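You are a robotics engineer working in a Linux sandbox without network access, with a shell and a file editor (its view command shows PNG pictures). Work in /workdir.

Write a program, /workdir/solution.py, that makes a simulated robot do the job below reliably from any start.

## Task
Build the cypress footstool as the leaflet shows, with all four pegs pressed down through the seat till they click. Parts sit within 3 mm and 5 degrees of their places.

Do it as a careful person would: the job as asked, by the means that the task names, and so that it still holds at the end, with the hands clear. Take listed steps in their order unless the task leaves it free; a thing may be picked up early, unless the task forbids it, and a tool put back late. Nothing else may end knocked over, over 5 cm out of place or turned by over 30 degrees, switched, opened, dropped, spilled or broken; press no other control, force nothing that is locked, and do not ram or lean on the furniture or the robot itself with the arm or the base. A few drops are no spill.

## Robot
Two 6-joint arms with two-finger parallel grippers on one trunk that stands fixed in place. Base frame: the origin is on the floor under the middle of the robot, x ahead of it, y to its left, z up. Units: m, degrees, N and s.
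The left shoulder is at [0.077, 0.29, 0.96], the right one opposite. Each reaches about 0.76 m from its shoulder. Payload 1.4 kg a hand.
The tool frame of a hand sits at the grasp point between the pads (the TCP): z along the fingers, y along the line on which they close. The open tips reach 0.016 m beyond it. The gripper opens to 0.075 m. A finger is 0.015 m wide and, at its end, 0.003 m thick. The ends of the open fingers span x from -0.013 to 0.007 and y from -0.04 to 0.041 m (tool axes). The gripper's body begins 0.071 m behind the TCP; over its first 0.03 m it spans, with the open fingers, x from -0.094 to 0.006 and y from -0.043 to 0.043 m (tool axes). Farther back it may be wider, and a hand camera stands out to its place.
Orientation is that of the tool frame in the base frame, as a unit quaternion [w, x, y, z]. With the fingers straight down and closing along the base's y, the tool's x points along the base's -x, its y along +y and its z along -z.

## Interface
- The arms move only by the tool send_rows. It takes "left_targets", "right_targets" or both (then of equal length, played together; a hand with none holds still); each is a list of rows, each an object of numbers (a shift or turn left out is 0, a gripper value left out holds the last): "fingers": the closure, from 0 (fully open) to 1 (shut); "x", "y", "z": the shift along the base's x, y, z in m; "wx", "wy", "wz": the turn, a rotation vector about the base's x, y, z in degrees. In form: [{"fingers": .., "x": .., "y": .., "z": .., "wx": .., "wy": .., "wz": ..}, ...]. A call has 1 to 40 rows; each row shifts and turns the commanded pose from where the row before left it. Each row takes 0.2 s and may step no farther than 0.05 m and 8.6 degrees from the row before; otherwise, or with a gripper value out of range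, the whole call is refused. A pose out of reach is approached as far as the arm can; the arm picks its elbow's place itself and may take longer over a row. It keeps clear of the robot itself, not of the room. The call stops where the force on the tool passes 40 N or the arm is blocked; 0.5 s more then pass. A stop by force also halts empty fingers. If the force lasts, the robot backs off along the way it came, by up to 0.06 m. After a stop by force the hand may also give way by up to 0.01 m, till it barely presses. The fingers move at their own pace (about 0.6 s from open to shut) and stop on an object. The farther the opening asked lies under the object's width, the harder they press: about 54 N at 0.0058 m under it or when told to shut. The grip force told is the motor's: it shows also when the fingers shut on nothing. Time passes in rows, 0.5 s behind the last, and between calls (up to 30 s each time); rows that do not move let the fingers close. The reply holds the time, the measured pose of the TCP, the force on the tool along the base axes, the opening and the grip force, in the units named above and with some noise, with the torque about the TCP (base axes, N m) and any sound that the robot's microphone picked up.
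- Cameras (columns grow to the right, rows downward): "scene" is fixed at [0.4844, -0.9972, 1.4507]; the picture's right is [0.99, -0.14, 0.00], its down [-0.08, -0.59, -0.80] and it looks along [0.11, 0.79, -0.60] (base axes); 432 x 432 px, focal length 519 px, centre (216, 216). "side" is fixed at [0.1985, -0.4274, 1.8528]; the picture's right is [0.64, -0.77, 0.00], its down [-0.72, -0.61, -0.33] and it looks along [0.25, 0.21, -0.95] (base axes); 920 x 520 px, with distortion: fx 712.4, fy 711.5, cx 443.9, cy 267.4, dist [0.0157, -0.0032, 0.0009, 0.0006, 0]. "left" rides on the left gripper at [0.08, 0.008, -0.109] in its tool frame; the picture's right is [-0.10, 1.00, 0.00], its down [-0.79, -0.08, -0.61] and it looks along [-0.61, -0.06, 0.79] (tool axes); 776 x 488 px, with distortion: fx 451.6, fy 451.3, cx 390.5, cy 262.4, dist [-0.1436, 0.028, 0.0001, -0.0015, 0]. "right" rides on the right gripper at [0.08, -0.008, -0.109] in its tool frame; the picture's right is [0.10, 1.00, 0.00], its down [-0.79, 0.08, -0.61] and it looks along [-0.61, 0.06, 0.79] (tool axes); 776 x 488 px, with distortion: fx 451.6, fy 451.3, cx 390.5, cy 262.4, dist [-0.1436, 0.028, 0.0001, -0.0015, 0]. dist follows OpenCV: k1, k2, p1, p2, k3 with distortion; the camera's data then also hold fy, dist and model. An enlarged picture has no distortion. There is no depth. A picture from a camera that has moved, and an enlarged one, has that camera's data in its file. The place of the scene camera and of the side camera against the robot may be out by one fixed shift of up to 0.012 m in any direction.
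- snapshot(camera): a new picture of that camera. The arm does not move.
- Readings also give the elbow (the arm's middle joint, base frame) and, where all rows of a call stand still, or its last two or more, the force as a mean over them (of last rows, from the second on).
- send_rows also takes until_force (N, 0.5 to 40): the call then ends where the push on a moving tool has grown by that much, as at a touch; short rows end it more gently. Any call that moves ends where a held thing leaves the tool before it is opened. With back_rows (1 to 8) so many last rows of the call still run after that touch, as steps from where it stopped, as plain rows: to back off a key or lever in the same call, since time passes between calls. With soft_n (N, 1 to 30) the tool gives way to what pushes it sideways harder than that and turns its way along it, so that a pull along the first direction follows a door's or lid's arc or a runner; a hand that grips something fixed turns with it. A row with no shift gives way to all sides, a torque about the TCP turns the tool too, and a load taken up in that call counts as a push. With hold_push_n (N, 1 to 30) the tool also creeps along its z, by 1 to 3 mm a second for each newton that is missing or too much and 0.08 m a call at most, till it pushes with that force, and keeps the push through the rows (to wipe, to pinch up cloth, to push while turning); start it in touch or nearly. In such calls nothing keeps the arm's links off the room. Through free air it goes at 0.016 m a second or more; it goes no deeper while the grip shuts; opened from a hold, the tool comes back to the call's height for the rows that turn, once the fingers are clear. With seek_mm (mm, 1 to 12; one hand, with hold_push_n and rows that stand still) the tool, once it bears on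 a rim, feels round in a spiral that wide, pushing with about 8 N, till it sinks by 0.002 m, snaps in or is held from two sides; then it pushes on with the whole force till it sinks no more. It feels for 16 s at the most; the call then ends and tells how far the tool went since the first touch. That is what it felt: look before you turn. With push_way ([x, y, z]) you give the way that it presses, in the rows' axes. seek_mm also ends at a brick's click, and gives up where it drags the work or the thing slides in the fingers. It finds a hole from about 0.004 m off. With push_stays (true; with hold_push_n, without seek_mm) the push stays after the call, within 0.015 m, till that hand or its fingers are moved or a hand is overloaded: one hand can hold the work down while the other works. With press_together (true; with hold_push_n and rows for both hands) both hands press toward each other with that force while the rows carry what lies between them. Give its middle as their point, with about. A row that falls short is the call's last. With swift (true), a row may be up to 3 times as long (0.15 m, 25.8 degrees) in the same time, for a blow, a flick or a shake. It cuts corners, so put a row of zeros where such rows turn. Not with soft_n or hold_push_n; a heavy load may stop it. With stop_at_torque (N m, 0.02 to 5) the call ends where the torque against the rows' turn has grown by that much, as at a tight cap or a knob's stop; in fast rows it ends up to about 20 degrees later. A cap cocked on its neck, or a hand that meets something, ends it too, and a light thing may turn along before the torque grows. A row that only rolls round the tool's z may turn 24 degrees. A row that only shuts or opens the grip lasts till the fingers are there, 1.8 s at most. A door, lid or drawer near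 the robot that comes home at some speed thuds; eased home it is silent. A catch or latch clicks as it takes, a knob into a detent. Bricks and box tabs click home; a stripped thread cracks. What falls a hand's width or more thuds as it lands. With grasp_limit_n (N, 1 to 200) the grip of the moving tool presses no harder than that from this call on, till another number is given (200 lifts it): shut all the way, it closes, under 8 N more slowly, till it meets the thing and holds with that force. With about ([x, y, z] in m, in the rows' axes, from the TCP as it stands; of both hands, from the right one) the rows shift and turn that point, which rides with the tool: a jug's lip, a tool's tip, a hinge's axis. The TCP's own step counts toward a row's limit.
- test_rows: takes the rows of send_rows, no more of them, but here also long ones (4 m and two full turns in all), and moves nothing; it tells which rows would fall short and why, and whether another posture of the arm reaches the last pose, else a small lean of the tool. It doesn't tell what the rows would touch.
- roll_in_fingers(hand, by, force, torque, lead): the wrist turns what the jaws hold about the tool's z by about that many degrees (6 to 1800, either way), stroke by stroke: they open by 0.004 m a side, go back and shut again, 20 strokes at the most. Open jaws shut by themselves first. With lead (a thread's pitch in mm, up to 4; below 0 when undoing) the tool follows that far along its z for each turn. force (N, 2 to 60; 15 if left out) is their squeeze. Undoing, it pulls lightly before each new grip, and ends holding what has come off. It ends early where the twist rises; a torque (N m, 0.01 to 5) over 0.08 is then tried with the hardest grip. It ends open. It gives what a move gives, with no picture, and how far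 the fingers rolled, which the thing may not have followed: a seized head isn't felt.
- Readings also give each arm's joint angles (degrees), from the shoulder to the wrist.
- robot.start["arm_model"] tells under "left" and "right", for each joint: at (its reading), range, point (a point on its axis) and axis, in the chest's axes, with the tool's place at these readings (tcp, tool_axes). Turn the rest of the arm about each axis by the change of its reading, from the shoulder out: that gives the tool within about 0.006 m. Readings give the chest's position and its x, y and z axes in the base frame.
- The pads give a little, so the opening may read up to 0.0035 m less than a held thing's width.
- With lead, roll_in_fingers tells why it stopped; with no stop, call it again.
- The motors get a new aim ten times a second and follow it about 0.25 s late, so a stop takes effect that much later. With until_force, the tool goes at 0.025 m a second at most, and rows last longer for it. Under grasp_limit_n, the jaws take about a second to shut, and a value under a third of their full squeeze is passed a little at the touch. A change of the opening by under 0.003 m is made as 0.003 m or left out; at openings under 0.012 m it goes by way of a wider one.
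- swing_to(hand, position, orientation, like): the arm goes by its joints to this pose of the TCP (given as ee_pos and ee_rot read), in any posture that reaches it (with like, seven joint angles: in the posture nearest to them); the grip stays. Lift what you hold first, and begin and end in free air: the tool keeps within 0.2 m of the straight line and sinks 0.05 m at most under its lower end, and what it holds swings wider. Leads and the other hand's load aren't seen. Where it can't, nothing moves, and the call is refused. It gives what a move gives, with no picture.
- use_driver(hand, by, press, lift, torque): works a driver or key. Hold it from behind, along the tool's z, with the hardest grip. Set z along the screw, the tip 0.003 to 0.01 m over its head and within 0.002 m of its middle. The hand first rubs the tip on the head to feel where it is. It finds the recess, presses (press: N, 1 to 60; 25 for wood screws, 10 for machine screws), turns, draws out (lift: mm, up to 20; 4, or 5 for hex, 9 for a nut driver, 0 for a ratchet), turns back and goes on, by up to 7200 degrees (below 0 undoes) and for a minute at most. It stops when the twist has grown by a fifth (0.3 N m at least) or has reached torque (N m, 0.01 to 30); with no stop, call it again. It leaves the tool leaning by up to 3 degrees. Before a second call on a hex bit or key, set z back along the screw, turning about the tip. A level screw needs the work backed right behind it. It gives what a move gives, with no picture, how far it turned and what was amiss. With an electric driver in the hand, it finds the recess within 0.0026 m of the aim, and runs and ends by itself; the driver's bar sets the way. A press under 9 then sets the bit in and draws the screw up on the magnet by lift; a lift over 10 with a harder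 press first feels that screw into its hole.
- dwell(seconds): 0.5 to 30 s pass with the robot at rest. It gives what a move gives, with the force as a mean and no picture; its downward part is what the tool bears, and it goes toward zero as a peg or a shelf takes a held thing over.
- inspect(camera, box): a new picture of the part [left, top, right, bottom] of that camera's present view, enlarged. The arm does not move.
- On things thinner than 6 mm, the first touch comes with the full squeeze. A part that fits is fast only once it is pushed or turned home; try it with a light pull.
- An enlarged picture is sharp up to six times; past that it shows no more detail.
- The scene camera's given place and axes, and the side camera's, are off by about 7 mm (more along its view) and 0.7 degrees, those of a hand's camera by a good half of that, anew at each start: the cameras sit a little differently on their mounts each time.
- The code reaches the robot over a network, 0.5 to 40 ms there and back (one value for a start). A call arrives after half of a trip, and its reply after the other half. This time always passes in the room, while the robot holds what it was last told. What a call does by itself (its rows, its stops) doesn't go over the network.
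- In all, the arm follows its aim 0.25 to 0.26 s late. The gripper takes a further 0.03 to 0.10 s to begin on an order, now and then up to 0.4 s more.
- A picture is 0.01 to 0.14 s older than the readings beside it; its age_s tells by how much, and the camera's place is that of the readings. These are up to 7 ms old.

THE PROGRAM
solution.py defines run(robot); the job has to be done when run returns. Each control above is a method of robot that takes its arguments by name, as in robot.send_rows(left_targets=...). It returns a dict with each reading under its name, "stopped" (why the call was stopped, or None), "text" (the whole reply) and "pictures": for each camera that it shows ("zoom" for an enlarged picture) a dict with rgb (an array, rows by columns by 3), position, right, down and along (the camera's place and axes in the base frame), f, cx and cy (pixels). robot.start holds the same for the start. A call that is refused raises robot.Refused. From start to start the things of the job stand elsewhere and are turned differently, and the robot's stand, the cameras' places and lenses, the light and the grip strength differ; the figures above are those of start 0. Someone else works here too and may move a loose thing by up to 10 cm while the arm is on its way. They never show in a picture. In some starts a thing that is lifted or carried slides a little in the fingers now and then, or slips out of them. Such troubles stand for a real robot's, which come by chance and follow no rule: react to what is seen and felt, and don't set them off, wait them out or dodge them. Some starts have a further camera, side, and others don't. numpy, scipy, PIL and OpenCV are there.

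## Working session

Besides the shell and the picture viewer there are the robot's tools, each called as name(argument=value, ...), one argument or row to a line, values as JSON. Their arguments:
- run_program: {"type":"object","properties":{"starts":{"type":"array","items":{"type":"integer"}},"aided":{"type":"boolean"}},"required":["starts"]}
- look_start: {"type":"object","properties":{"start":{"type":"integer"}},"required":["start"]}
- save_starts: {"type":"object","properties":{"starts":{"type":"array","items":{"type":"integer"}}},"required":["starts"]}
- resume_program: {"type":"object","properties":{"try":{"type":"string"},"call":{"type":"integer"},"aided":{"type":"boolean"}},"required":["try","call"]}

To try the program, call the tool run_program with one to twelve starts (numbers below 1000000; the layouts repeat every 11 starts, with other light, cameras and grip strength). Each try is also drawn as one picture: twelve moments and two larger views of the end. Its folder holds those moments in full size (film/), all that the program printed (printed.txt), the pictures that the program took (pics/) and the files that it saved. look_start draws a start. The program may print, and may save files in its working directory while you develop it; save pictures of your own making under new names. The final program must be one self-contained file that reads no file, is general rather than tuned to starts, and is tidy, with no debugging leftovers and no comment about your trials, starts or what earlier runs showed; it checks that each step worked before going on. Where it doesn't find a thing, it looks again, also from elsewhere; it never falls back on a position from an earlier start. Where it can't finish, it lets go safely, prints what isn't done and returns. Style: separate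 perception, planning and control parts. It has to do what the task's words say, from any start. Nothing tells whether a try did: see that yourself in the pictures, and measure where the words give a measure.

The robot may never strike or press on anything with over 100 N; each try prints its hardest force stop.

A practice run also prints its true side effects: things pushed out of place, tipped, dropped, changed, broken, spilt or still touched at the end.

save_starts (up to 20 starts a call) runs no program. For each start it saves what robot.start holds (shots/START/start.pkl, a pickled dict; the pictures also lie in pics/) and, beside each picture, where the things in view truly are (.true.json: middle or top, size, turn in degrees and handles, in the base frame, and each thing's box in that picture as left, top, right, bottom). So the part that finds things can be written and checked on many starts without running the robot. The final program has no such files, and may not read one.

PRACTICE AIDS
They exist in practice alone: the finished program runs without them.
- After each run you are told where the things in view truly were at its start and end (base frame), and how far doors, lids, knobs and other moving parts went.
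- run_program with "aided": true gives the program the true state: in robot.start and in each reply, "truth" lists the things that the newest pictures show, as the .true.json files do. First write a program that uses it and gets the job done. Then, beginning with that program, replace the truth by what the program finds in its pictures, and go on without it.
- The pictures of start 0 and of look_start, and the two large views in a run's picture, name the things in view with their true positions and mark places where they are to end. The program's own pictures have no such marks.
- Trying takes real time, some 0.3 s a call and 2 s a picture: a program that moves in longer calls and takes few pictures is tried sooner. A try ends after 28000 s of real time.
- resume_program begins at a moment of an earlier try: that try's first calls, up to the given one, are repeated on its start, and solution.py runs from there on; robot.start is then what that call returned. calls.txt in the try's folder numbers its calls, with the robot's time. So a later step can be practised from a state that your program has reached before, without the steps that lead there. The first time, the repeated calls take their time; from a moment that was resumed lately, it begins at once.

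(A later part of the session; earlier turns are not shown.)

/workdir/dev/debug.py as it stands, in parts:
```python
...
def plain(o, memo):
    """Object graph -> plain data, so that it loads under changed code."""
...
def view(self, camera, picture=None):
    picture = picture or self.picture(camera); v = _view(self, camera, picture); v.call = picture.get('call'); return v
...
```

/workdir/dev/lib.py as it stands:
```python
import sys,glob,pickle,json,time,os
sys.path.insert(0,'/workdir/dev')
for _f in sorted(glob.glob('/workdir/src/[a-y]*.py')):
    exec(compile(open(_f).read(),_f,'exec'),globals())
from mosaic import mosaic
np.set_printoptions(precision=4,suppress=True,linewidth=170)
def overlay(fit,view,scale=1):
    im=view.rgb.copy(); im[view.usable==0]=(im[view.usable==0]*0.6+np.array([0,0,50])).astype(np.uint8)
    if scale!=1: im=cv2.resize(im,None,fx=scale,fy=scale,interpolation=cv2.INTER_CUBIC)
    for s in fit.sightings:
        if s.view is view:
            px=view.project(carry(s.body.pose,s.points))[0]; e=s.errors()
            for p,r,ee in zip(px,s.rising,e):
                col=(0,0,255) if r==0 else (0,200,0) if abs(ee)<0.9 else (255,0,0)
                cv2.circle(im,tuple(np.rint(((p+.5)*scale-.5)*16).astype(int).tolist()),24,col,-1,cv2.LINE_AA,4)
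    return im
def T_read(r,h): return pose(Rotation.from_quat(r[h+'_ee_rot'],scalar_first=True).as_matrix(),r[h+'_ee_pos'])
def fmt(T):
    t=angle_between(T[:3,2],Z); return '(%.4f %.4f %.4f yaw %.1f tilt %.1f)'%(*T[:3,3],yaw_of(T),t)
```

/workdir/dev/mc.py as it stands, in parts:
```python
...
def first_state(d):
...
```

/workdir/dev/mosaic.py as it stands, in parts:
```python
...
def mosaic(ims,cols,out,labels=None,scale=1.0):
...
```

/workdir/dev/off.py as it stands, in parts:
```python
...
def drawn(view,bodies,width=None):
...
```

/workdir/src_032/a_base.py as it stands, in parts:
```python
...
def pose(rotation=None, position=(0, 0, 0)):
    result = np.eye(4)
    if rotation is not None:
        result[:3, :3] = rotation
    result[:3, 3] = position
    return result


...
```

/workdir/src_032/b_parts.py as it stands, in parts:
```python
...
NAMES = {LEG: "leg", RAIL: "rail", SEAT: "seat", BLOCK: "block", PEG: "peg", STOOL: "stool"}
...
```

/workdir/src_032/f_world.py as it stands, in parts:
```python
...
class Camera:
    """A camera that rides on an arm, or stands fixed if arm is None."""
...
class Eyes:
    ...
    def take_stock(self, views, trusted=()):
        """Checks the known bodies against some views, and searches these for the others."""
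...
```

```bash
cd /workdir; cat dev/debug.py; cat dev/t3.py; cat dev/mc2.py; cat dev/t8.py
```

```text
# ---- development harness: logs, checkpoints; never part of the final program
import pickle, io, os, time, traceback
SHARED = dict(LEG=LEG, RAIL=RAIL, SEAT=SEAT, BLOCK=BLOCK, PEG=PEG, STOOL=STOOL)
PLACES = LEG_PLACES + HOLE_PLACES + [RAIL_PLACE, SEAT_PLACE]
class Dbg: call = 0; job = None; log = None; truth = None; clock = 0; shot = {}
def say(*a):
    if Dbg.log: print(*a, file=Dbg.log, flush=True)
    else: print(*a)
def f_(v, k=1, d=1): return '[' + ' '.join('%.*f' % (d, x * k) for x in v) + ']'
def fp(T): return '%s y%.1f t%.1f' % (f_(T[:3, 3], 1000), yaw_of(T), angle_between(T[:3, 2], Z))
def plain(o, memo):
    """Object graph -> plain data, so that it loads under changed code."""
    if isinstance(o, Spy): return ('robot',)
    for k, v in SHARED.items():
        if o is v: return ('shape', k)
    for k, v in enumerate(PLACES):
        if o is v: return ('place', k)
    if isinstance(o, Planner): return ('planner',)
    if isinstance(o, (list, set, tuple)): return (type(o).__name__, [plain(x, memo) for x in o])
    if isinstance(o, dict): return ('dict', [(plain(k, memo), plain(v, memo)) for k, v in o.items()])
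    if globals().get(type(o).__name__) is type(o) and hasattr(o, '__dict__'):
        if id(o) in memo: return ('ref', id(o))
        memo[id(o)] = o
        return ('obj', id(o), type(o).__name__, [(k, plain(v, memo)) for k, v in vars(o).items()])
    return ('val', o)
def unplain(p, robot, memo):
    k = p[0]
    if k == 'robot': return robot
    if k == 'shape': return SHARED[p[1]]
    if k == 'place': return PLACES[p[1]]
    if k == 'planner': return None
    if k in ('list', 'set', 'tuple'): return {'list': list, 'set': set, 'tuple': tuple}[k](unplain(x, robot, memo) for x in p[1])
    if k == 'dict': return {unplain(a, robot, memo): unplain(b, robot, memo) for a, b in p[1]}
    if k == 'ref': return memo[p[1]]
    if k == 'obj':
        o = memo[p[1]] = object.__new__(globals()[p[2]])
        for name, v in p[3]: setattr(o, name, unplain(v, robot, memo))
        return o
    return p[1]
def save_state(name, extra=None):
    os.makedirs('ck', exist_ok=True)
    pickle.dump(plain((Dbg.job, extra), {}), open('ck/%s.pkl' % name, 'wb'))
def load_state(path, robot):
    job, extra = unplain(pickle.load(open(path, 'rb')), robot, {})
    for a in job.arms:
        if not hasattr(a, 'failures'): a.failures = a.barred
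    if not hasattr(job, 'working'): job.working = None
    if not hasattr(job.eyes, 'weeded'): job.eyes.weeded = []
    if job.progress and not hasattr(job.progress, 'attempts'): job.progress.attempts = {}
    if job.progress and not hasattr(job.progress, 'balked'): job.progress.balked = globals().get('BALKED')
    if job.eyes.leaflet: job.eyes.leaflet.shape.__class__ = Leaflet
    if job.eyes.table is not None: job.planner = Planner(job.arms, job.eyes.table)
    return job, extra
class Spy:
    def __init__(s, robot):
        s._r = robot; s.start = robot.start; s.Refused = robot.Refused
        if globals().get('NO_SIDE'): s.start = dict(robot.start, pictures={k: v for k, v in robot.start['pictures'].items() if k != 'side'})
    def __getattr__(s, name):
        def call(**kw):
            r = getattr(s._r, name)(**kw); Dbg.call += 1; Dbg.clock = r.get('clock', Dbg.clock)
            if 'truth' in r and r['pictures']: Dbg.truth = r['truth']
            for p in r['pictures'].values(): p['call'] = Dbg.call
            if name in ('snapshot', 'inspect'): return r
            hand = next((h for h in SIDES if h + '_targets' in kw), None); line = '%d %.0fs %s' % (Dbg.call, Dbg.clock, name)
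            if hand:
                rows = kw[hand + '_targets']; tot = np.array([[w.get(k, 0) for k in ('x', 'y', 'z', 'wx', 'wy', 'wz')] for w in rows]).sum(0)
                arm = next(a for a in Dbg.job.arms if a.hand == hand); now = np.array(r[hand + '_ee_pos'])
                line = '%d %.0fs %s n%d cmd%s %.1fd got%s F%s w%.1f g%.0f %s' % (Dbg.call, Dbg.clock, hand[0], len(rows), f_(tot[:3], 1000), norm(tot[3:]), f_(now - arm.reading[:3, 3], 1000),
                        f_(r[hand + '_contact_force'], 1, 0), r[hand + '_width'] * 1000, r[hand + '_finger_force'], {k: v for k, v in kw.items() if 'targets' not in k} or '')
            known = ('clock', 'left_', 'right_', 'chest ', 'truth', 'left joints', 'right joints')
            more = [l for l in r['text'].splitlines() if not l.startswith(known + ('stopped',))]
            say('  ', line, 'STOP ' + str(r['stopped']).replace('the force on the tool changed by as much as was asked; the commanded pose now lies on the row\'s line, as far along as the tool got', 'touch')[8:] if r['stopped'] else '', ' | '.join(more)[:300], [k for k in r if not k.startswith(known) and k not in ('stopped', 'text', 'pictures')] or '')
            return r
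        return call
def truth_error(body):
    best = None
    for t in Dbg.truth or []:
        if NAMES[body.shape] in t['name']:
            d = body.middle - t['centre']
            if best is None or norm(d) < norm(best[0]): best = d, t
    return best
_view, _track = Eyes.view, Eyes.track
def view(self, camera, picture=None):
    picture = picture or self.picture(camera); v = _view(self, camera, picture); v.call = picture.get('call'); return v
def track(self, views, focus=(), *more, **kw):
    if Dbg.log: save_state('look%d' % Dbg.call, ([(v.camera, v.call) for v in views], list(focus), more, kw))
    before = {b: b.pose for b in self.bodies}; tools = [a.tool.pose for a in self.arms]; sig = {a: np.sqrt(np.diag(a.tool_doubt())[:3]) for a in self.arms}; t0 = time.process_time()
    out = _track(self, views, focus, *more, **kw)
    text = []
    for b, sup in out.items():
        share, n = sup.share, sup.counts.sum()
        if b not in focus and share > 0.7: continue
        d, a = difference(before[b], b.pose)
        text.append('%s%s %.2f/%d' % (NAMES[b.shape][0].upper() if b in focus else NAMES[b.shape][0], '*' * any(x.load is b for x in self.arms), share, n) + ('!' if b in focus and share >= SEEN and not sup.is_firm else '') + (' d%s %.1f' % (f_(d, 1000), norm(a)) if b in focus and len(focus) < 4 and norm(d) > 3e-4 else ''))
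    say(' look', Dbg.call, ''.join(v.camera.name[0] if v.camera.arm else v.camera.name[1] for v in views), '%.1fs' % (time.process_time() - t0), ' '.join(text), 'tool',
        *['%s%s %.1f s%s' % (a.hand[0], f_(difference(t, a.tool.pose)[0], 1000), distance(t, a.tool.pose)[1], f_(sig[a], 1000, 0)) for a, t in zip(self.arms, tools) if distance(t, a.tool.pose)[0] > 5e-4])
    return out
Eyes.view, Eyes.track = view, track
def traced(cls, name, describe=lambda *a, **k: ''):
    inner = getattr(cls, name)
    def outer(self, *a, **k):
        say(name, *[x.hand if isinstance(x, Arm) else NAMES[x.shape] + ' ' + fp(x.pose) if isinstance(x, Body) else '' for x in a], describe(self, *a, **k))
        return inner(self, *a, **k)
    setattr(cls, name, outer)
for _n in ('park', 'take', 'let_go', 'put_down', 'fit_in', 'press', 'drag', 'shove', 'withdraw'):
    if hasattr(Hands, _n): traced(Hands, _n)
for _n in ('survey', 'search'): traced(Job, _n)
_step, _review, _note = Job.step, Job.review, Job.note
def step(self):
    save_state('move%d' % Dbg.call); s = self.progress
    say('== step at call', Dbg.call, '%.0fs' % Dbg.clock, time.strftime('%H:%M:%S'))
    if Dbg.call >= globals().get('LAST_CALL', 1e9) or (s and len(s.built) >= globals().get('LAST_BUILT', 9)): raise SystemExit
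    return _step(self)
def review(self):
    try: _review(self)
    finally:
        s = self.progress
        if s:
            back = inverse(s.site); near = [(b, p) for b in self.eyes.bodies + [b for b in s.built if b not in self.eyes.bodies and not s.pressed] for sh, p in [(LEG, LEG_PLACES[0]), (LEG, LEG_PLACES[1]), (RAIL, RAIL_PLACE), (SEAT, SEAT_PLACE)] if b.shape is sh and norm(b.pose[:3, 3] - (s.site @ p)[:3, 3]) < 0.02]
            say('= site', fp(s.site), 'built', len(s.built), *[NAMES[b.shape] + fp(inverse(p) @ back @ facing_like(b.pose, s.site)) for b, p in near], {k: round(float(peg_depth(p, s.holes()[k])) * 1000, 1) for k, p in s.filling(self.eyes.all(PEG)).items()} or '', s.pressed or '', [NAMES[m] for m in self.eyes.missing()] or '')
def note(self, trouble):
    say('!! TROUBLE at', Dbg.call, trouble, '<', *[f.name for f in traceback.extract_tb(trouble.__traceback__)[2:] if f.name not in ('outer', 'step')])
    if self.troubles >= globals().get('LAST_TROUBLE', 99): raise SystemExit
    _note(self, trouble)
Job.step, Job.review, Job.note = step, review, note
_jrun = Job.run
def jrun(self):
    try: _jrun(self)
    except Stuck: raise
    except Exception:
        say(traceback.format_exc()); print(traceback.format_exc()[-400:]); raise
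Job.run = jrun
_init = Job.__init__
def init(self, robot): Dbg.job = self; _init(self, robot)
Job.__init__ = init
_run = run
def run(robot):
    Dbg.log = open('log.txt', 'w'); spy = Spy(robot); Dbg.call = 0
    try:
        if 'RESUME' in globals():
            Dbg.call = int(RESUME.rstrip('.pkl').split('move')[-1]); job, _ = load_state(RESUME, spy); Dbg.job = job
            globals().get('resumed', lambda job: None)(job); Job.__new__ = lambda cls, robot: job; Job.__init__ = lambda *a: None; _run(spy)
        else: _run(spy)
    except SystemExit: pass
    except Exception:
        say(traceback.format_exc()); print(traceback.format_exc()[-400:])
    print('calls', Dbg.call, 'clock', Dbg.clock)
from off import *
from plan1 import describe
for a in sys.argv[1:]:
    r,s,c=a.split(':'); d=rundir(r+':'+s)
    job,_=load_state(f'{d}/ck/move{c}.pkl',None); Dbg.job=job; job.review(); pr=job.progress; t=time.time()
    print(a,fmt(pr.site),pr.pressed,[ (NAMES.get(b.shape),fmt(b.pose)) for b in job.layout() if b.shape is PEG])
    try: m=job.next_move(); print('  ',describe(m),fmt(m.goal))
    except NoPlan as e: print('  ',e)
    print('  %.1fs'%(time.time()-t))
"""Planning-level Monte Carlo on made-up layouts: python mc2.py seed0 count"""
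from mc import *
import mc, off
mc._review,mc._note=off._review,off._note
base=mc.first_state
def scrambled(d,seed):
    job=base(d); R=np.random.default_rng(seed+777); e=job.eyes
    old={b:b.pose for b in e.bodies if b.shape in GRIPS}
    mid=np.mean([old[b][1,3] for b in old if b.shape is not PEG])
    for b in old: b.pose=shift(5,5,0)@old[b]
    for b in sorted(old,key=lambda b:-b.shape.radius):
        for _ in range(400):
            x,y=old[b][:2,3]+R.normal(size=2)*0.04
            if b.shape is PEG: T=lying_peg(R.uniform(0.31,0.55) if R.uniform()<0.9 else R.uniform(0.55,0.67),mid+R.uniform(-0.3,0.45),R.uniform(0,360))
            elif b.shape is LEG: T=upright(x,y,TABLE,yaw_of(old[b])+R.normal()*15)
            else: T=upright(x,y,TABLE,R.uniform(0,360))
            lim={PEG:0.61,LEG:0.62,RAIL:0.575,SEAT:0.65}[b.shape]
            if stretches(T).min()<lim and free(job,b,T,0.015): b.pose=T; break
        else: b.pose=old[b]
    pickle.dump(plain((job,None),{}),open(f'/workdir/mc/{seed}s.pkl','wb'))
    return job
import signal
class Slow(BaseException): pass
def slow(*a): raise Slow
signal.signal(signal.SIGALRM,slow)
if __name__=='__main__':
    dirs=[d for d in sorted(glob.glob('/workdir/runs/032_start*'))]
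    for seed in range(int(sys.argv[1]),int(sys.argv[1])+int(sys.argv[2])):
        d=dirs[seed%len(dirs)]; t=time.time(); mc.first_state=lambda d: scrambled(d,seed)
        signal.alarm(240)
        try: ok,trace=mc.trial(d,seed)
        except Slow as x: ok,trace=None,['SLOW',*[f.name for f in traceback.extract_tb(x.__traceback__)[2:8]]]
        except Exception: ok,trace=None,[traceback.format_exc()[-700:]]
        print(seed,int(d.split('start')[-1])%11,'OK' if ok else 'FAIL','%.0fs'%(time.time()-t),' '.join(filter(None,trace)),flush=True)
from off import *
ims=[]
for s in sys.argv[1:]:
    job,_=load_state(f'/workdir/mc/{s}.pkl',None); Dbg.job=job; e=job.eyes
    im=np.full((420,620,3),255,np.uint8)
    px=lambda p:(int(310-p[1]*550),int(420-(p[0]-0.1)*550))
    for b,T in job.layout().items():
        cv2.polylines(im,[np.array([px(q) for q in footprints(b.shape,[T])[0]])],True,(200,0,0) if b.shape is PEG else (0,0,0),1)
    if job.progress: cv2.polylines(im,[np.array([px(q) for q in footprints(STOOL,[job.progress.site])[0]])],True,(0,160,0),1)
    cv2.rectangle(im,px(e.table.low),px(e.table.high),(0,150,255),1)
    for sd in (1,-1):
        for r in (0.5,0.6): cv2.circle(im,px((SWING_AXIS[0],sd*SWING_AXIS[1])),int(r*550),(200,200,200),1)
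    ims.append(im); print(s,job.progress and (fp(job.progress.site),job.progress.pressed),[(NAMES.get(b.shape),fp(T)) for b,T in job.layout().items() if b.shape in (PEG,RAIL)])
mosaic(ims,3,'/workdir/view/m1.png',sys.argv[1:])
```

```bash
cd /workdir; cat dev/off.py dev/surv1.py dev/mc.py; cat runs/034_start141/pics/241_side.json | head -c 900
```

```text
"""Offline access to a run's checkpoints and pictures."""
from lib import *
def run(robot): pass
exec(compile(open('/workdir/dev/debug.py').read(),'debug.py','exec'),globals())
if not os.environ.get("SAY"): say=lambda *a: None
def pic(d,call):
    files=sorted((f for f in glob.glob(f'{d}/pics/*.json') if 'true' not in f and not f.split('/')[-1].startswith('000')),key=lambda f:int(f.split('/')[-1].split('_')[0]))
    calls=[int(l.split()[0]) for l in open(d+'/calls.txt') if l.split()[-1] in('snapshot','inspect')]
    f=files[calls.index(call)-len(calls)]; p=json.load(open(f)); p['rgb']=cv2.imread(f[:-5]+'.png')[:,:,::-1].copy(); p['call']=call; return p
def rundir(s): 
    a,b=s.split(':'); return '/workdir/runs/%03d_start%s'%(int(a),b)
def looks(d): return sorted(int(f.split('look')[-1][:-4]) for f in glob.glob(d+'/ck/look*.pkl'))
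def load_look(d,call):
    job,(vs,focus,more,kw)=load_state(f'{d}/ck/look{call}.pkl',None); Dbg.job=job; Dbg.call=call
    return job,[job.eyes.view(c,pic(d,k)) for c,k in vs],focus,more,kw
def drawn(view,bodies,width=None):
    im=view.rgb.copy(); im[view.usable==0]=(im[view.usable==0]*0.6+np.array([0,0,50])).astype(np.uint8)
    for b in bodies:
        s=sight(view,b,bodies)
        if s is None: continue
        find_edges(s,3*max(1,s.coarseness/1.2)); e=s.errors()
        for p,r,ee in zip(s.pixels,s.rising,e):
            col=(0,0,255) if r==0 else (0,220,0) if abs(ee)<s.coarseness else (255,0,0)
            cv2.circle(im,tuple(np.rint(p*16).astype(int).tolist()),30,col,-1,cv2.LINE_AA,4)
    return im if width is None else cv2.resize(im,None,fx=width/im.shape[1],fy=width/im.shape[1],interpolation=cv2.INTER_AREA)
if __name__=='__main__':
    d=rundir(sys.argv[1]); ims=[]; labels=[]
    for c in sys.argv[2:]:
        job,views,focus,more,kw=load_look(d,int(c)); job.eyes.track(views,focus,*more,**kw)
        for v in views:
            im=drawn(v,job.eyes.bodies); k=min(int(os.environ.get('W',640))/im.shape[1],int(os.environ.get('W',640))*0.63/im.shape[0])
            ims.append(cv2.resize(im,None,fx=k,fy=k,interpolation=cv2.INTER_AREA)); labels.append('%s %s'%(v.call,v.camera.name))
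    mosaic(ims,int(os.environ.get('C',2)),'/workdir/view/m1.png',labels)
from det1 import *
class Fake:
    def __init__(s,D): s.start=D['start']; s.D=D
    def snapshot(s,camera): return {'pictures':{camera:s.D['pics'][camera]}}
def survey(i,side=True):
    D=pickle.load(open(f'/workdir/runs/005_start{i}/survey.pkl','rb'))
    if not side: del D['start']['pictures']['side']
    R=Fake(D); arms=[Arm(h,R.start) for h in SIDES]; E=Eyes(R,arms)
    for a in arms: a.read(D['read']); E.on_hand[a].calibrate([D['pics'][a.hand],R.start['pictures'][a.hand]])
    views=[E.view(c) for c in E.fixed+list(E.on_hand.values())]
    E.take_stock(views); return E,views
def top_picture(E,views):
    acc=None
    for v in views[::-1]:
        L=LevelMap(v,TABLE,0.003); im=L.read(v.rgb); im[~L.shown]=0
        acc=im if acc is None else np.where(L.shown[...,None],im,acc)
    im=np.ascontiguousarray(acc[::-1,::-1])
    def px(p): return (int((SEARCH_HIGH[1]-p[1])/0.003),int((SEARCH_HIGH[0]-p[0])/0.003))
    for b in E.bodies+[E.leaflet]*(E.leaflet is not None): cv2.polylines(im,[np.array([px(q) for q in footprints(b.shape,[b.pose])[0]])],True,(255,0,255),1)
    cv2.rectangle(im,px(E.table.low),px(E.table.high),(0,255,255),1); return im
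if __name__=='__main__':
  ims=[]; side=sys.argv[1]=='1'
  for i in (map(int,sys.argv[2:]) if len(sys.argv)>2 else [*range(11),16]):
    t0=time.time(); E,views=survey(i,side); dt=time.time()-t0; sup=E.track(views); out=[]; errs=[]
    for b in E.bodies:
        ts=[t for t in truth(i) if NAMES[b.shape] in t['name']]
        d=min([(b.middle-t['centre']) for t in ts],key=norm) if ts else np.zeros(3)
        if ts: errs.append(d)
        out.append('%s%s %.2f/%d'%(NAMES[b.shape][0],'' if norm(d)<0.03 else '!!',*((sup[b].share,sup[b].counts.sum()) if b in sup else (0,0))))
    errs=np.array(errs)*1000
    print(i,'%.0fs'%dt,' '.join(out),'MISSING' if E.missing() else '',[NAMES[s] for s in E.missing()] or '','off',errs.mean(0).round(),errs.std(0).round(1),'edge %.3f'%E.table.low[0])
    ims.append(top_picture(E,views))
    pickle.dump(dict(bodies=[(NAMES[b.shape],b.pose) for b in E.bodies],table=(E.table.low,E.table.high),leaflet=E.leaflet and (E.leaflet.shape.boxes,E.leaflet.pose),errors=[a.errors for a in E.arms]),open(f'/workdir/dev/world{i}.pkl','wb')) if side else 0
  mosaic(ims,4,f'view/m{1 if side else 2}.png',range(len(ims)),1.0)
"""Planning-level Monte Carlo: python mc.py seed0 count [layouts]"""
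from off import *
import contextlib, io, re
def first_state(d):
    L=open(d+'/log.txt').read().split('\n= site',1)[1]
    c=int(L.split('\n look ',1)[1].split()[0])
    job,_=load_state(f'{d}/ck/look{c}.pkl',None); Dbg.job=job; job.progress=None
    job.troubles=job.dead_ends=0
    j,views,*_=load_look(d,int(re.search(r'\n look (\d+) i?c?lr',open(d+'/log.txt').read()).group(1))); j.eyes.track(views)
    job.eyes.table=find_table(views,job.eyes.bodies); job.planner=Planner(job.arms,job.eyes.table); Dbg.job=job
    for a in job.arms: a.failures=[]
    return job
def free(job,body,T,gap):
    return job.eyes.table.holds(footprints(body.shape,[T]),0.0)[0] and floor_gaps(body.shape,[T],standing(job.layout(),body))[0]>gap
def code(m): return m.arm.hand[0]+NAMES[m.body.shape][0].upper()+('~' if isinstance(m,Drag) else '>' if isinstance(m,Shove) else '*'*(m.place is None))
def trial(d,seed):
    R=np.random.default_rng(seed); job=first_state(d); e=job.eyes; trace=[]
    jitter=lambda T,mm,deg: pose(turn(Z,R.normal()*deg)@T[:3,:3],T[:3,3]+np.r_[R.normal(size=2)*mm/1000,0])
    for n in range(60):
        try:
            _review(job); pr=job.progress
            if len(pr.pressed)==4: return True,trace
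            k,peg=next(iter(pr.filling(e.all(PEG)).items()),(None,None))
            if peg:
                m=job.planner.plan_press(job.layout(),peg,pr.holes()[k]); pr.pressed.add(k); e.retire(peg); lean=angle_between(m.rotation[:,2],-Z)
                trace.append('!%d'%round(lean) if lean>25 else ''); continue
            m=job.next_move(); job.dead_ends=0; b=m.body
        except NoPlan as x:
            trace.append('<%s>'%x); save=f'/workdir/mc/{seed}.pkl'; pickle.dump(plain((job,None),{}),open(save,'wb'))
            try:
                with contextlib.redirect_stdout(io.StringIO()): _note(job,x)
            except Stuck: return False,trace
            for a in job.arms: a.errors[6:12]=np.radians(R.normal(size=6)*0.3)
            job.planner=Planner(job.arms,e.table); continue
        for a in job.arms: a.errors[6:12]=np.radians(R.normal(size=6)*0.3)
        if isinstance(m,Shove):
            b.pose=jitter(m.goals[-1],2,1); trace.append(code(m)); continue
        r=R.uniform()
        if r<0.06 and on_table(b.shape,b.pose):
            for _ in range(50):
                T=jitter(shift(*turn(Z,R.uniform(0,360))[:,0]*R.uniform(0.04,0.1))@b.pose,0,15)
                if free(job,b,T,0.01) and stretches(T).min()<0.63: b.pose=T; trace.append('(moved %s %s)'%(NAMES[b.shape],f_(T[:2,3],1000,0))); break
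            continue
        if r<0.06+(0.06 if b.shape is PEG else 0.025) and isinstance(m,Move):
            for _ in range(80):
                p=b.pose[:2,3]+R.uniform()*(m.goal-b.pose)[:2,3]+R.normal(size=2)*(0.03 if b.shape is PEG else 0.01)
                if b.shape is PEG: T=lying_peg(*p,R.uniform(0,360))
                else:
                    rest=FALLEN[b.shape][0] if b.shape in FALLEN and R.uniform()<0.5 else np.eye(4)
                    T=levelled(b.shape,upright(*p,0,yaw_of(b.pose)+R.normal()*30)@rest)
                if free(job,b,T,0.002): b.pose=T; b.floor=TABLE; trace.append('(dropped %s%s %s)'%(NAMES[b.shape],' flat'*bool(b.shape is not PEG and T[2,2]<0.9),f_(T[:2,3],1000,0))); break
            continue
        trace.append(code(m))
        if isinstance(m,Drag): b.pose=jitter(m.goal,6,4)
        elif m.place is None or not (pr.built or pr.stool): b.pose=jitter(m.goal,2,1.5 if b.shape is not PEG else 4)
        elif b.shape is PEG: b.pose=raised(m.goal,PEG_STARTED-PEG_LOOSE); b.floor=None
        else: b.pose=pr.frame(b.shape)@inverse(pr.site)@m.goal; b.floor=TABLE if b.shape is LEG else None
    return False,trace
if __name__=='__main__':
    import off; _review,_note=off._review,off._note
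    os.makedirs('/workdir/mc',exist_ok=True)
    dirs=[d for d in sorted(glob.glob('/workdir/runs/0[12][1679]_start*')) if int(d.split('/')[-1][:3]) in (19,21,27)]
    if len(sys.argv)>3: dirs=[d for d in dirs if int(d.split('start')[-1])%11 in map(int,sys.argv[3:])]
    for seed in range(int(sys.argv[1]),int(sys.argv[1])+int(sys.argv[2])):
        d=dirs[seed%len(dirs)]; t=time.time()
        try: ok,trace=trial(d,seed)
        except Exception: ok,trace=None,[traceback.format_exc()[-700:]]
        print(seed,d.split('/')[-1],int(d.split('start')[-1])%11,'OK' if ok else 'FAIL','%.0fs'%(time.time()-t),' '.join(filter(None,trace)),flush=True)
{"position": [0.2236, 0.1418, 1.8681], "right": [-0.2682, -0.9634, 0.0], "down": [-0.9378, 0.261, -0.229], "along": [0.2206, -0.0614, -0.9734], "f": 506.4, "cx": 443.9, "cy": 267.4, "fy": 505.8, "dist": [0.0157, -0.0032, 0.0009, 0.0006, 0], "model": "radial", "age_s": 0.125}
```

```bash
cd /workdir; cat src/f_world.py src/g3_stool.py
```

```text
# ======================================================================================
# Perception, third part: keeping track of where everything is.
# ======================================================================================

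KIT = {SEAT: 1, LEG: 2, BLOCK: 1, RAIL: 1, PEG: 4}
FALLEN = {LEG: [pose(turn(Y, 90)), pose(turn(X, 90))], RAIL: [pose(turn(X, 90))]}
PERCHED = {SEAT: [shift(z=LEG_HIGH - GROOVE_DEEP / 2)],  # how a board may have landed on the legs
           RAIL: [RAIL_PLACE, shift(z=LEG_HIGH - LEG_NOTCH_DEEP), shift(z=LEG_HIGH), levelled(RAIL, *FALLEN[RAIL], LEG_HIGH)]}
FRESH, RELEASED, SURVEYED, SETTLED = 0.008, 0.003, 0.0015, 0.0004  # how far off a body's place may be
MOVED = 0.02  # a body that fits only this far from its place has been moved, perhaps between two pictures
SEEN = 0.55  # the support from which a body counts as seen


@dataclass
class Support:
    """For each view of a body, the share of its edge samples that lie on the picture's edges, and their number."""

    shares: np.ndarray
    counts: np.ndarray

    @property
    def share(self):
        return self.shares @ self.counts / self.counts.sum()

    @property
    def is_firm(self):
        """Whether the views bear the body out together, and none of them clearly speaks against it."""
        return min(self.share, (self.shares + 0.25 + 10 / self.counts).min()) >= SEEN


def is_borne(peg, seat):
    """Whether a peg at this pose would stay on the seat, and neither fall off it nor through one of its slots."""
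    x, y = np.abs(carry(inverse(seat.pose) @ peg, np.outer([0, -0.45, 0.45], Z * PEG_LONG))[:, :2]).T
    held = (x < seat.shape.high[0]) & (y < seat.shape.high[1]) & ~((x < SLOT_LONG / 2) & (y > SLOT_INNER) & (y < SLOT_OUTER))
    return held[0] or held[1:].all()


class Camera:
    """A camera that rides on an arm, or stands fixed if arm is None."""

    def __init__(self, name, picture, arm=None):
        self.name, self.arm = name, arm
        self.size = np.array(picture["rgb"].shape[1::-1])
        self.f, self.centre = picture["f"], np.array([picture["cx"], picture["cy"]])
        self.bulge = picture["dist"][:2] if picture.get("dist") is not None else (0, 0)
        if arm is None:
            self.frame, self.mount, self.doubt = Frame(camera_pose(picture)), np.eye(4), spread(0.008, 0.6)
        else:
            self.frame, self.mount = arm.tool, inverse(arm.reading) @ camera_pose(picture)

    @property
    def pose(self):
        return self.frame.pose @ self.mount

    def calibrate(self, pictures):
        """Finds where a hand's camera truly sits, from its view of the open fingers."""
        mount, fingers = Frame(self.mount), Body(Fingers(self.arm.opening), np.eye(4))
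        views = [View(picture, mount) for picture in pictures]
        fit = Fit(views, [Tie(mount, self.mount, spread(0.003, 0.3))])
        for view in views:
            fit.align(view, [fingers])
        if fit.support()[0] > SEEN:
            self.mount = mount.pose

    def box_around(self, points):
        """The part of the picture that holds these points; None if most of them lie outside it."""
        local = carry(inverse(self.pose), points)
        flat = local[:, :2] / np.maximum(local[:, 2:], 1e-3)
        square = np.minimum((flat ** 2).sum(1, keepdims=True), 2)
        pixels = flat * (1 + self.bulge[0] * square + self.bulge[1] * square ** 2) * self.f + self.centre
        if ((pixels > 0) & (pixels < self.size)).all(1).mean() < 0.5:
            return None
        low, high = pixels.min(0).clip(0), np.minimum(pixels.max(0), self.size)
        half = self.size / 2 * np.clip(((high - low + 12) / self.size).max(), 1 / 6, 1)
        middle = ((low + high) / 2).clip(half, self.size - half)
        return np.rint(np.r_[middle - half, middle + half]).astype(int).tolist()

    def blank(self, box):
        """An empty picture with about the geometry that this part of the view will have, once enlarged."""
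        scale = self.size[0] / (box[2] - box[0])
        cx, cy = (self.centre - box[:2]) * scale
        return {"rgb": np.zeros((*self.size[::-1], 3), np.uint8), "f": self.f * scale, "cx": cx, "cy": cy}


class Eyes:
    """Takes pictures, and fits the bodies, the tools and the cameras to them."""

    def __init__(self, robot, arms):
        self.robot, self.arms = robot, arms
        pictures = robot.start["pictures"]
        self.fixed = [Camera(name, pictures[name]) for name in ("side", "scene") if name in pictures]
        self.on_hand = {arm: Camera(arm.hand, pictures[arm.hand], arm) for arm in arms}
        self.kit, self.bodies, self.doubts = dict(KIT), [], {}
        self.weeded = []  # bodies that were no longer seen at their poses
        self.table = self.leaflet = None

    def all(self, shape):
        return [body for body in self.bodies if body.shape is shape]

    def solids(self):
        return self.bodies + [self.leaflet] * (self.leaflet is not None)

    def add(self, body, metres):
        self.bodies.append(body)
        self.doubts[body] = metres

    def retire(self, body):
        """Stops looking for a body, which has become a part of another."""
        self.bodies.remove(body)
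        self.kit[body.shape] -= 1

    def unsure(self, body, metres):
        self.doubts[body] = max(self.doubts[body], metres)

    def picture(self, camera):
        return self.robot.snapshot(camera=camera.name)["pictures"][camera.name]

    def view(self, camera, picture=None):
        view = View(picture or self.picture(camera), camera.frame, camera.mount)
        view.camera = camera
        for arm in self.arms:
            *links, tool = arm.links()
            lumps = finger_lumps(arm.opening) + palm_lumps(arm.opening)
            view.palms.append(carry(tool, (-0.045, 0, -0.06)))
            margin = 0.0015
            if arm is not camera.arm:
                margin += 2 * math.sqrt(np.trace(arm.tool_doubt()[:3, :3]) / 3)
                lumps += MOTOR_LUMPS + CAMERA_LUMPS
                for link, corners in ARM_LUMPS.items():
                    view.cover(carry(links[link], corners.reshape(-1, 3)), 0.014)
            for corners in lumps:
                view.cover(carry(tool, corners.reshape(-1, 3)), min(margin, 0.012))
        return view

    def close_views(self, arm, bodies, points, count):
        """Enlarged views of some points, from the cameras off this arm that show the most of these bodies."""
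        options = []
        for camera in [*self.on_hand.values(), *self.fixed]:
            if camera.arm is not arm and (box := camera.box_around(points)):
                trial = self.view(camera, camera.blank(box))
                fewest = min(len(s.points) if (s := sight(trial, body, self.solids())) else 0 for body in bodies)
                sharpness = min(trial.f / norm(camera.pose[:3, 3] - points.mean(0)), 3000)
                options += [(math.sqrt(fewest) * sharpness, camera, box)] * (fewest > 0)
        return [self.view(camera, self.robot.inspect(camera=camera.name, box=box)["pictures"]["zoom"])
                for _, camera, box in sorted(options, key=lambda option: -option[0])[:count]]

    def _body_tie(self, body):
        metres = self.doubts[body]
        for arm in self.arms:
            if arm.load is body:
                return Tie(body, arm.in_hand, spread((metres, 0.0003, metres), (0.7, 1000 * metres, 0.7), arm.tool.pose), arm.tool)
        degrees = metres * 50 / body.shape.radius
        if body.floor is None:
            return Tie(body, body.pose, spread(metres, min(degrees, 3.0)))
        tilt = 0.3 if body.shape is PEG else 0.05
        return Tie(body, levelled(body.shape, body.pose, body.floor), spread((metres, metres, 0.0001), (tilt, tilt, degrees)))

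    def track(self, views, focus=()):
        """Fits all that these views show; gives, for each such body, how well they bear it out."""
        loads = [arm.load for arm in self.arms if arm.load is not None]
        arms = [arm for arm in self.arms if arm.load is not None or any(view.camera.arm is arm for view in views)]
        cameras = [camera for camera in self.fixed if any(view.camera is camera for view in views)]
        bodies = [body for body in self.bodies if body in loads or any(sight(view, body) for view in views)]
        before = {body: body.pose for body in bodies}
        ties = [Tie(arm.tool, arm.tool.pose, arm.tool_doubt()) for arm in arms] + [self._body_tie(body) for body in bodies]
        ties += [Tie(camera.frame, camera.frame.pose, camera.doubt + (not loads) * spread(0.0003, 0.02)) for camera in cameras]
        fit = Fit(views, ties, self.solids())
        tallies = {}
        for view in views:
            for body, (share, expected) in self._align(fit, view, bodies, loads, focus).items():
                if expected > 0:
                    tallies.setdefault(body, []).append((share, expected))
        for arm in arms:
            if arm.load is not None:
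                arm.in_hand = inverse(arm.tool.pose) @ arm.load.pose
            arm.learn(arm.tool.pose, fit.doubt(arm.tool))
        for camera in cameras:
            camera.doubt = fit.doubt(camera.frame)
        for body in set(bodies) - set(loads):
            if fit.chosen(None, [body]):
                self.doubts[body] = np.clip(0.5 * self.doubts[body], SETTLED, SURVEYED)
            else:
                body.pose = before[body]
        return {body: Support(*np.transpose(tally)) for body, tally in tallies.items()}

    def find_again(self, views, focus):
        """Tracks, and starts afresh with a wider range if some of the focus fit badly; gives the ones that still do."""
        frames = [*self.bodies, *(camera.frame for camera in self.fixed), *(arm.tool for arm in self.arms)]
        before = [(thing, dict(vars(thing))) for thing in [*frames, *self.fixed, *self.arms]]
        places = {body: body.middle for body in focus if all(body is not arm.load for arm in self.arms)}
        unseen = []
        for order in (views, views[:1] + views[:0:-1]):
            supports = self.track(order, focus)
            unseen = [body for body in focus if (not supports[body].is_firm if body in supports else body in unseen)
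                      or norm(body.middle - places.get(body, body.middle)) > MOVED]
            if not unseen:
                break
            for thing, state in before:
                vars(thing).update(state)
            for body in unseen:
                self.unsure(body, FRESH)
        return unseen

    @staticmethod
    def _align(fit, view, bodies, loads, focus):
        """Lays the bodies on one view, and keeps in the fit those that it bears out."""
        resting = [body for body in bodies if body not in loads]
        own_load = view.camera.arm is not None and view.camera.arm.load is not None
        supports = {}
        for group in (loads, resting) if own_load else (resting, loads):
            if not group:
                continue
            fit.align(view, group)
            for body in group:
                if body in focus and len(group) > 1 and fit.support([view], [body])[0] < 0.7:
                    fit.align(view, [body])
                share, expected = fit.support([view], [body])
                ends_share, ends_expected = fit.support([view], [body], ends_only=True)
                supports[body] = min(share, ends_share + 0.15 + 1 / max(ends_expected, 1)), expected
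            poor = [body for body in group if supports[body][0] < 0.45 and fit.chosen([view], [body])]
            if poor:
                fit.drop([view], poor)
                fit.step()
                fit.step()
        return supports

    def misplaced(self, views, trusted=()):
        """The bodies that are not where the views should show them."""
        loose = [body for body in self.bodies if body not in trusted]
        supports = self.track(views, loose) if self.bodies else {}
        return [body for body in loose if body in supports and supports[body].share < 0.45 and supports[body].counts.sum() > 8]

    def missing(self):
        return [shape for shape, count in self.kit.items() for _ in range(count - len(self.all(shape)))]

    def take_stock(self, views, trusted=()):
        """Checks the known bodies against some views, and searches these for the others."""
        self._weed(views, trusted)
        boards = [shape for shape in self.kit if shape is not PEG]
        for shapes, guess in ((boards, self._standing), ([PEG], self._standing), (boards + [PEG], self._standing),
                              (FALLEN, self._fallen), ([SEAT], self._perched), ([RAIL], self._perched)):
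            count = len(self.bodies)
            for k, view in enumerate(views):
                wanted = [shape for shape in shapes if shape in self.missing()]
                untried = self.table is None and PEG not in shapes
                if wanted and self.bodies and untried:
                    self.track([view])
                for shape in wanted:
                    self._adopt(guess(shape, view), view, views[:k + 1] if untried else views)
            if len(self.bodies) > count:
                self._recall(self.bodies[-1])
                self._weed(views, trusted)
        if self.table is None and self.bodies:
            self.track(views)
            self.table = find_table(views, self.bodies)
            self.leaflet = find_leaflet(views, self.table)
            self.table.high[0] = max(body.corners[:, 0].min() if body is self.leaflet else body.corners[:, 0].max() for body in self.solids())

    def _weed(self, views, trusted):
        poses = {body: body.pose for body in self.bodies}
        for body in self.misplaced(views, trusted):
            body.pose = poses[body]
            self.bodies.remove(body)
            self.weeded.append(body)

    def _recall(self, found):
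        """Takes back the boards that seemed gone only because a seat had landed over them."""
        for body in self.weeded[::-1] if found.shape is SEAT and found.floor is None else []:
            if body.shape in set(self.missing()) - {PEG} and norm((body.middle - found.middle)[:2]) < SEAT.radius:
                self.weeded.remove(body)
                self.bodies.append(body)

    def _resting(self, shape, view, rests, floor):
        return [Body(shape, guess, floor) for rest in rests for guess in top_face_guesses(view, shape, rest, self.kit[shape] + 2)]

    def _fallen(self, shape, view):
        return self._resting(shape, view, [levelled(shape, rest, 0.0) for rest in FALLEN[shape]], TABLE)

    def _perched(self, shape, view):
        legs = [body for body in self.bodies + self.weeded if body.shape is LEG and body.pose[2, 2] > 0.99]
        return [body for body in self._resting(shape, view, PERCHED[shape], None)
                if any(norm((body.middle - leg.middle)[:2]) < shape.radius for leg in legs)]

    def _standing(self, shape, view):
        """Bodies of one shape that a view may show: boards the right way up on the table, or pegs on it or on the seat."""
        if shape is not PEG:
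            return self._resting(shape, view, [np.eye(4)], TABLE)
        guesses = [Body(PEG, guess) for guess in peg_guesses(view, TABLE)]
        for top in self.all(SEAT) + self.all(STOOL):
            floor = top.corners[:, 2].max()
            guesses += [Body(PEG, guess, floor) for guess in peg_guesses(view, floor) if is_borne(guess, top)]
        return guesses + [Body(PEG, standing_peg(stool.pose @ hole, PEG_LOOSE), None) for stool in self.all(STOOL) for hole in HOLE_PLACES]

    def _adopt(self, guesses, view, witnesses):
        """Takes on those guesses that the witnesses bear out, as far as bodies are missing."""
        found = []
        for body in guesses:
            if not self._is_taken(body, view):
                slack = (0.004, 0.5) if len(witnesses) == 1 or body.floor is None else (0.001, 0.2)
                sideways = 0.001 if body.floor is None and body.shape is PEG else 0.005
                doubt = spread((sideways, sideways, slack[0]), (slack[1], slack[1], 0.3 / body.shape.radius))
                fit = Fit(witnesses, [Tie(body, body.pose, doubt)], self.solids())
                share, expected = fit.refine([view], [body], (4, 3)).refine(witnesses, [body], (4, 2.5)).support()
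                found.append(((share - 0.5) * math.sqrt(expected), body))
        for score, body in sorted(found, key=lambda entry: -entry[0]):
            if score > (0.4 if body.shape is PEG else 0.8) and body.shape in self.missing() and not self._is_taken(body, view):
                self.add(body, SURVEYED if body.floor is None else FRESH)

    def _is_taken(self, body, view):
        """Whether a body would stand partly inside one that is known, or is a known peg seen in another way."""
        eye = view.pose[:3, 3]
        if body.shape is PEG and any(norm(np.cross(unit(body.middle - eye), peg.middle - eye)) < 0.007 for peg in self.all(PEG)):
            return True
        inner = body.shape.middle + (body.shape.corners - body.shape.middle) * np.linspace(0, 0.7, 5)[:, None, None]
        points = carry(body.pose, inner.reshape(-1, 3))
        for other in self.all(PEG) if body.floor is None else self.solids():
            local = carry(inverse(other.pose), points)[:, None]
            boxes = other.shape.boxes if body.shape is PEG else np.array([(other.shape.low, other.shape.high)])
            if ((local > boxes[:, 0]) & (local < boxes[:, 1])).all(2).any():
                return True
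        return False
# ======================================================================================
# Planning, third part: how far the stool has come.
# ======================================================================================

SEAT_FIT = 0.0013  # how far the holes of the seat may be from those of the legs
LENIENCY = (1.0, 1.0, 1.25, 1.5, 1.75)  # by the number of times that a board has been put in


def laid_over(start, points, targets):
    """The upright pose near start that brings points (in its frame) nearest to their targets."""
    points = carry(start, points)
    here, there = points - points.mean(0), targets - targets.mean(0)
    yaw = heading([(here * there)[:, :2].sum(), np.cross(here, there)[:, 2].sum()])
    return upright(*targets.mean(0)[:2], 0, yaw) @ shift(*-points.mean(0)[:2]) @ start


def peg_depth(peg, hole):
    """How far a peg's lower end is down a hole; None if it does not stand in it."""
    local = inverse(hole) @ peg.pose
    depth = PEG_LONG / 2 - local[2, 3]
    return depth if abs(local[2, 2]) > 0.93 and norm(local[:2, 3]) < 0.005 and -0.001 < depth < 0.05 else None


class Progress:
    """Where the stool is built, and what is in it so far."""

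    def __init__(self, site, order):
        self.site, self.order = site, order
        self.built = {}  # the boards that are in, with their places
        self.attempts = {}  # how often each body has been put in
        self.stool = None  # the four boards as one body, once they are all in
        self.pressed = set()  # the numbers of the holes whose pegs are home
        self.balked = None  # the number of the hole whose peg has just failed to click

    def is_void(self, bodies):
        """Whether the legs for which this site was chosen have been lost from sight before one of them stood on it."""
        return self.stool is None and not any(leg in bodies for leg in self.built) and any(leg not in bodies for leg, _ in self.order)

    def frame(self, shape):
        """The stool's frame as it matters to the next part of this shape."""
        if self.stool is not None:
            return facing_like(self.stool.pose, self.site)
        poses, places = [facing_like(body.pose, self.site) for body in self.built][:2], list(self.built.values())[:2]
        if len(poses) < 2:
            return levelled(LEG, poses[0]) @ inverse(places[0]) if poses else self.site
        half_span = 0.01 if shape is RAIL else HOLE_SPAN / 2
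        marks = np.array([(0, side * half_span, LEG_HIGH) for side in (-1, 1)])
        return laid_over(self.site, *(np.vstack([carry(where, marks) for where in frames]) for frames in (places, poses)))

    def review(self, bodies):
        """Finds which boards are in their places."""
        legs = [(body, place) for body in [*self.built, *bodies] for place in LEG_PLACES
                if body in bodies and body.shape is LEG and is_at(body.pose, self.site @ place, 0.012, 5) and body.pose[2, 2] > 0.999]
        self.built = dict(legs[:1])
        bridged = any(body.shape is RAIL and body.middle[2] > TABLE + 0.09 and body.pose[2, 2] > 0.9 for body in bodies)
        for shape in (LEG, RAIL, SEAT) if legs else ():
            step = self._next_board(bodies, shape)
            if not step or not self._fits(step.body, self.frame(shape) @ step.places[0], bridged):
                break
            self.built[step.body] = step.places[0]
        self.site = levelled(STOOL, self.frame(SEAT))

    def _fits(self, body, wanted, bridged):
        leniency = LENIENCY[min(self.attempts.get(body, 0), len(LENIENCY) - 1)]
        if body.shape is SEAT:
            return miss(facing_like(body.pose, wanted), wanted, seat_holes()) < SEAT_FIT * leniency
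        metres, degrees = LEG_FIT if body.shape is LEG and not bridged else PART_FIT
        return is_at(body.pose, wanted, min(metres * leniency, PART_FIT[0]), min(degrees * leniency, PART_FIT[1]))

    def _next_board(self, bodies, shape):
        places = {LEG: [place for place in LEG_PLACES if not any(place is used for used in self.built.values())],
                  RAIL: [RAIL_PLACE], SEAT: [SEAT_PLACE]}[shape]
        return next((Step(body, places) for body in bodies if body.shape is shape and body not in self.built), None)

    def holes(self):
        return [self.frame(PEG) @ place for place in HOLE_PLACES]

    def filling(self, pegs):
        """Which loose peg stands in which hole, by the hole's number."""
        return {k: peg for k, hole in enumerate(self.holes()) for peg in pegs if k not in self.pressed and peg_depth(peg, hole) is not None}

    def is_barred(self, number, peg):
        """Whether a peg that would not click stands on top of a leg that can still slide along its groove."""
        pinned = any(k // 2 == number // 2 for k in self.pressed)
        return self.balked == number and not pinned and peg_depth(peg, self.holes()[number]) < PEG_LOOSE - 0.001

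    def steps(self, bodies):
        """What is still to be put in, in the leaflet's order."""
        free = [place for k, place in enumerate(HOLE_PLACES) if k not in self.pressed]
        pegs = [Step(body, free) for body in bodies if body.shape is PEG]
        if self.stool is not None:
            return pegs
        legs = [Step(leg, [place]) for leg, place in self.order] if not self.built else [self._next_board(bodies, LEG)]
        return [step for step in legs + [self._next_board(bodies, shape) for shape in (RAIL, SEAT)] if step] + pegs
```

```bash
cd /workdir/dev; cat > t10.py <<'E'
from mc import *
import mc, off
d='/workdir/runs/034_start141'
def P(n):
    p=json.load(open(f'{d}/pics/{n}.json')); p['rgb']=cv2.imread(f'{d}/pics/{n}.png')[:,:,::-1].copy(); return p
job=first_state('/workdir/runs/033_start130'); e=job.eyes
e.fixed=[Camera(n,P('000_'+n)) for n in ('side','scene')]
e.bodies=[]; e.doubts={}; table=e.table; leaflet=e.leaflet; e.table=None; e.leaflet=None
arms=e.arms; e.arms=[]
views=[e.view(e.fixed[0],P('241_side')),e.view(e.fixed[1],P('242_scene'))]
e.take_stock(views); e.arms=arms
for b in e.bodies: print(NAMES[b.shape],fp(b.pose),f_(b.middle,1000,0),np.round(b.pose[:3,2],2))
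print(e.table.low,e.table.high,table.low,table.high)
pickle.dump(plain((job,None),{}),open('/workdir/mc/141.pkl','wb'))
mosaic([cv2.resize(drawn(views[0],e.bodies)[150:450,200:720],None,fx=2,fy=2)],1,'/workdir/view/m1.png',['side'])
E
python t10.py
```

```text
seat [662.0 280.8 740.0] y143.0 t0.0 [662 281 751] [-0. -0.  1.]
block [374.7 247.3 740.0] y90.2 t0.0 [375 247 750] [0. 0. 1.]
rail [456.0 -242.4 740.0] y26.4 t0.0 [456 -242 762] [-0.  0.  1.]
peg [424.1 281.4 746.0] y85.0 t90.0 [424 281 746] [0.26 0.97 0.  ]
peg [504.7 178.2 746.0] y57.7 t90.0 [505 178 746] [-0.76 -0.65 -0.  ]
peg [322.7 102.8 746.0] y89.5 t90.0 [323 103 746] [-0.2   0.98  0.  ]
leg [440.3 -298.5 751.0] y139.0 t90.0 [489 -343 751] [ 0.73 -0.68 -0.  ]
leg [427.6 -39.6 751.0] y136.9 t90.0 [412 25 751] [-0.23  0.97  0.  ]
[ 0.298 -0.558] [0.807 0.536] [ 0.304 -0.458] [0.814 0.538]
```

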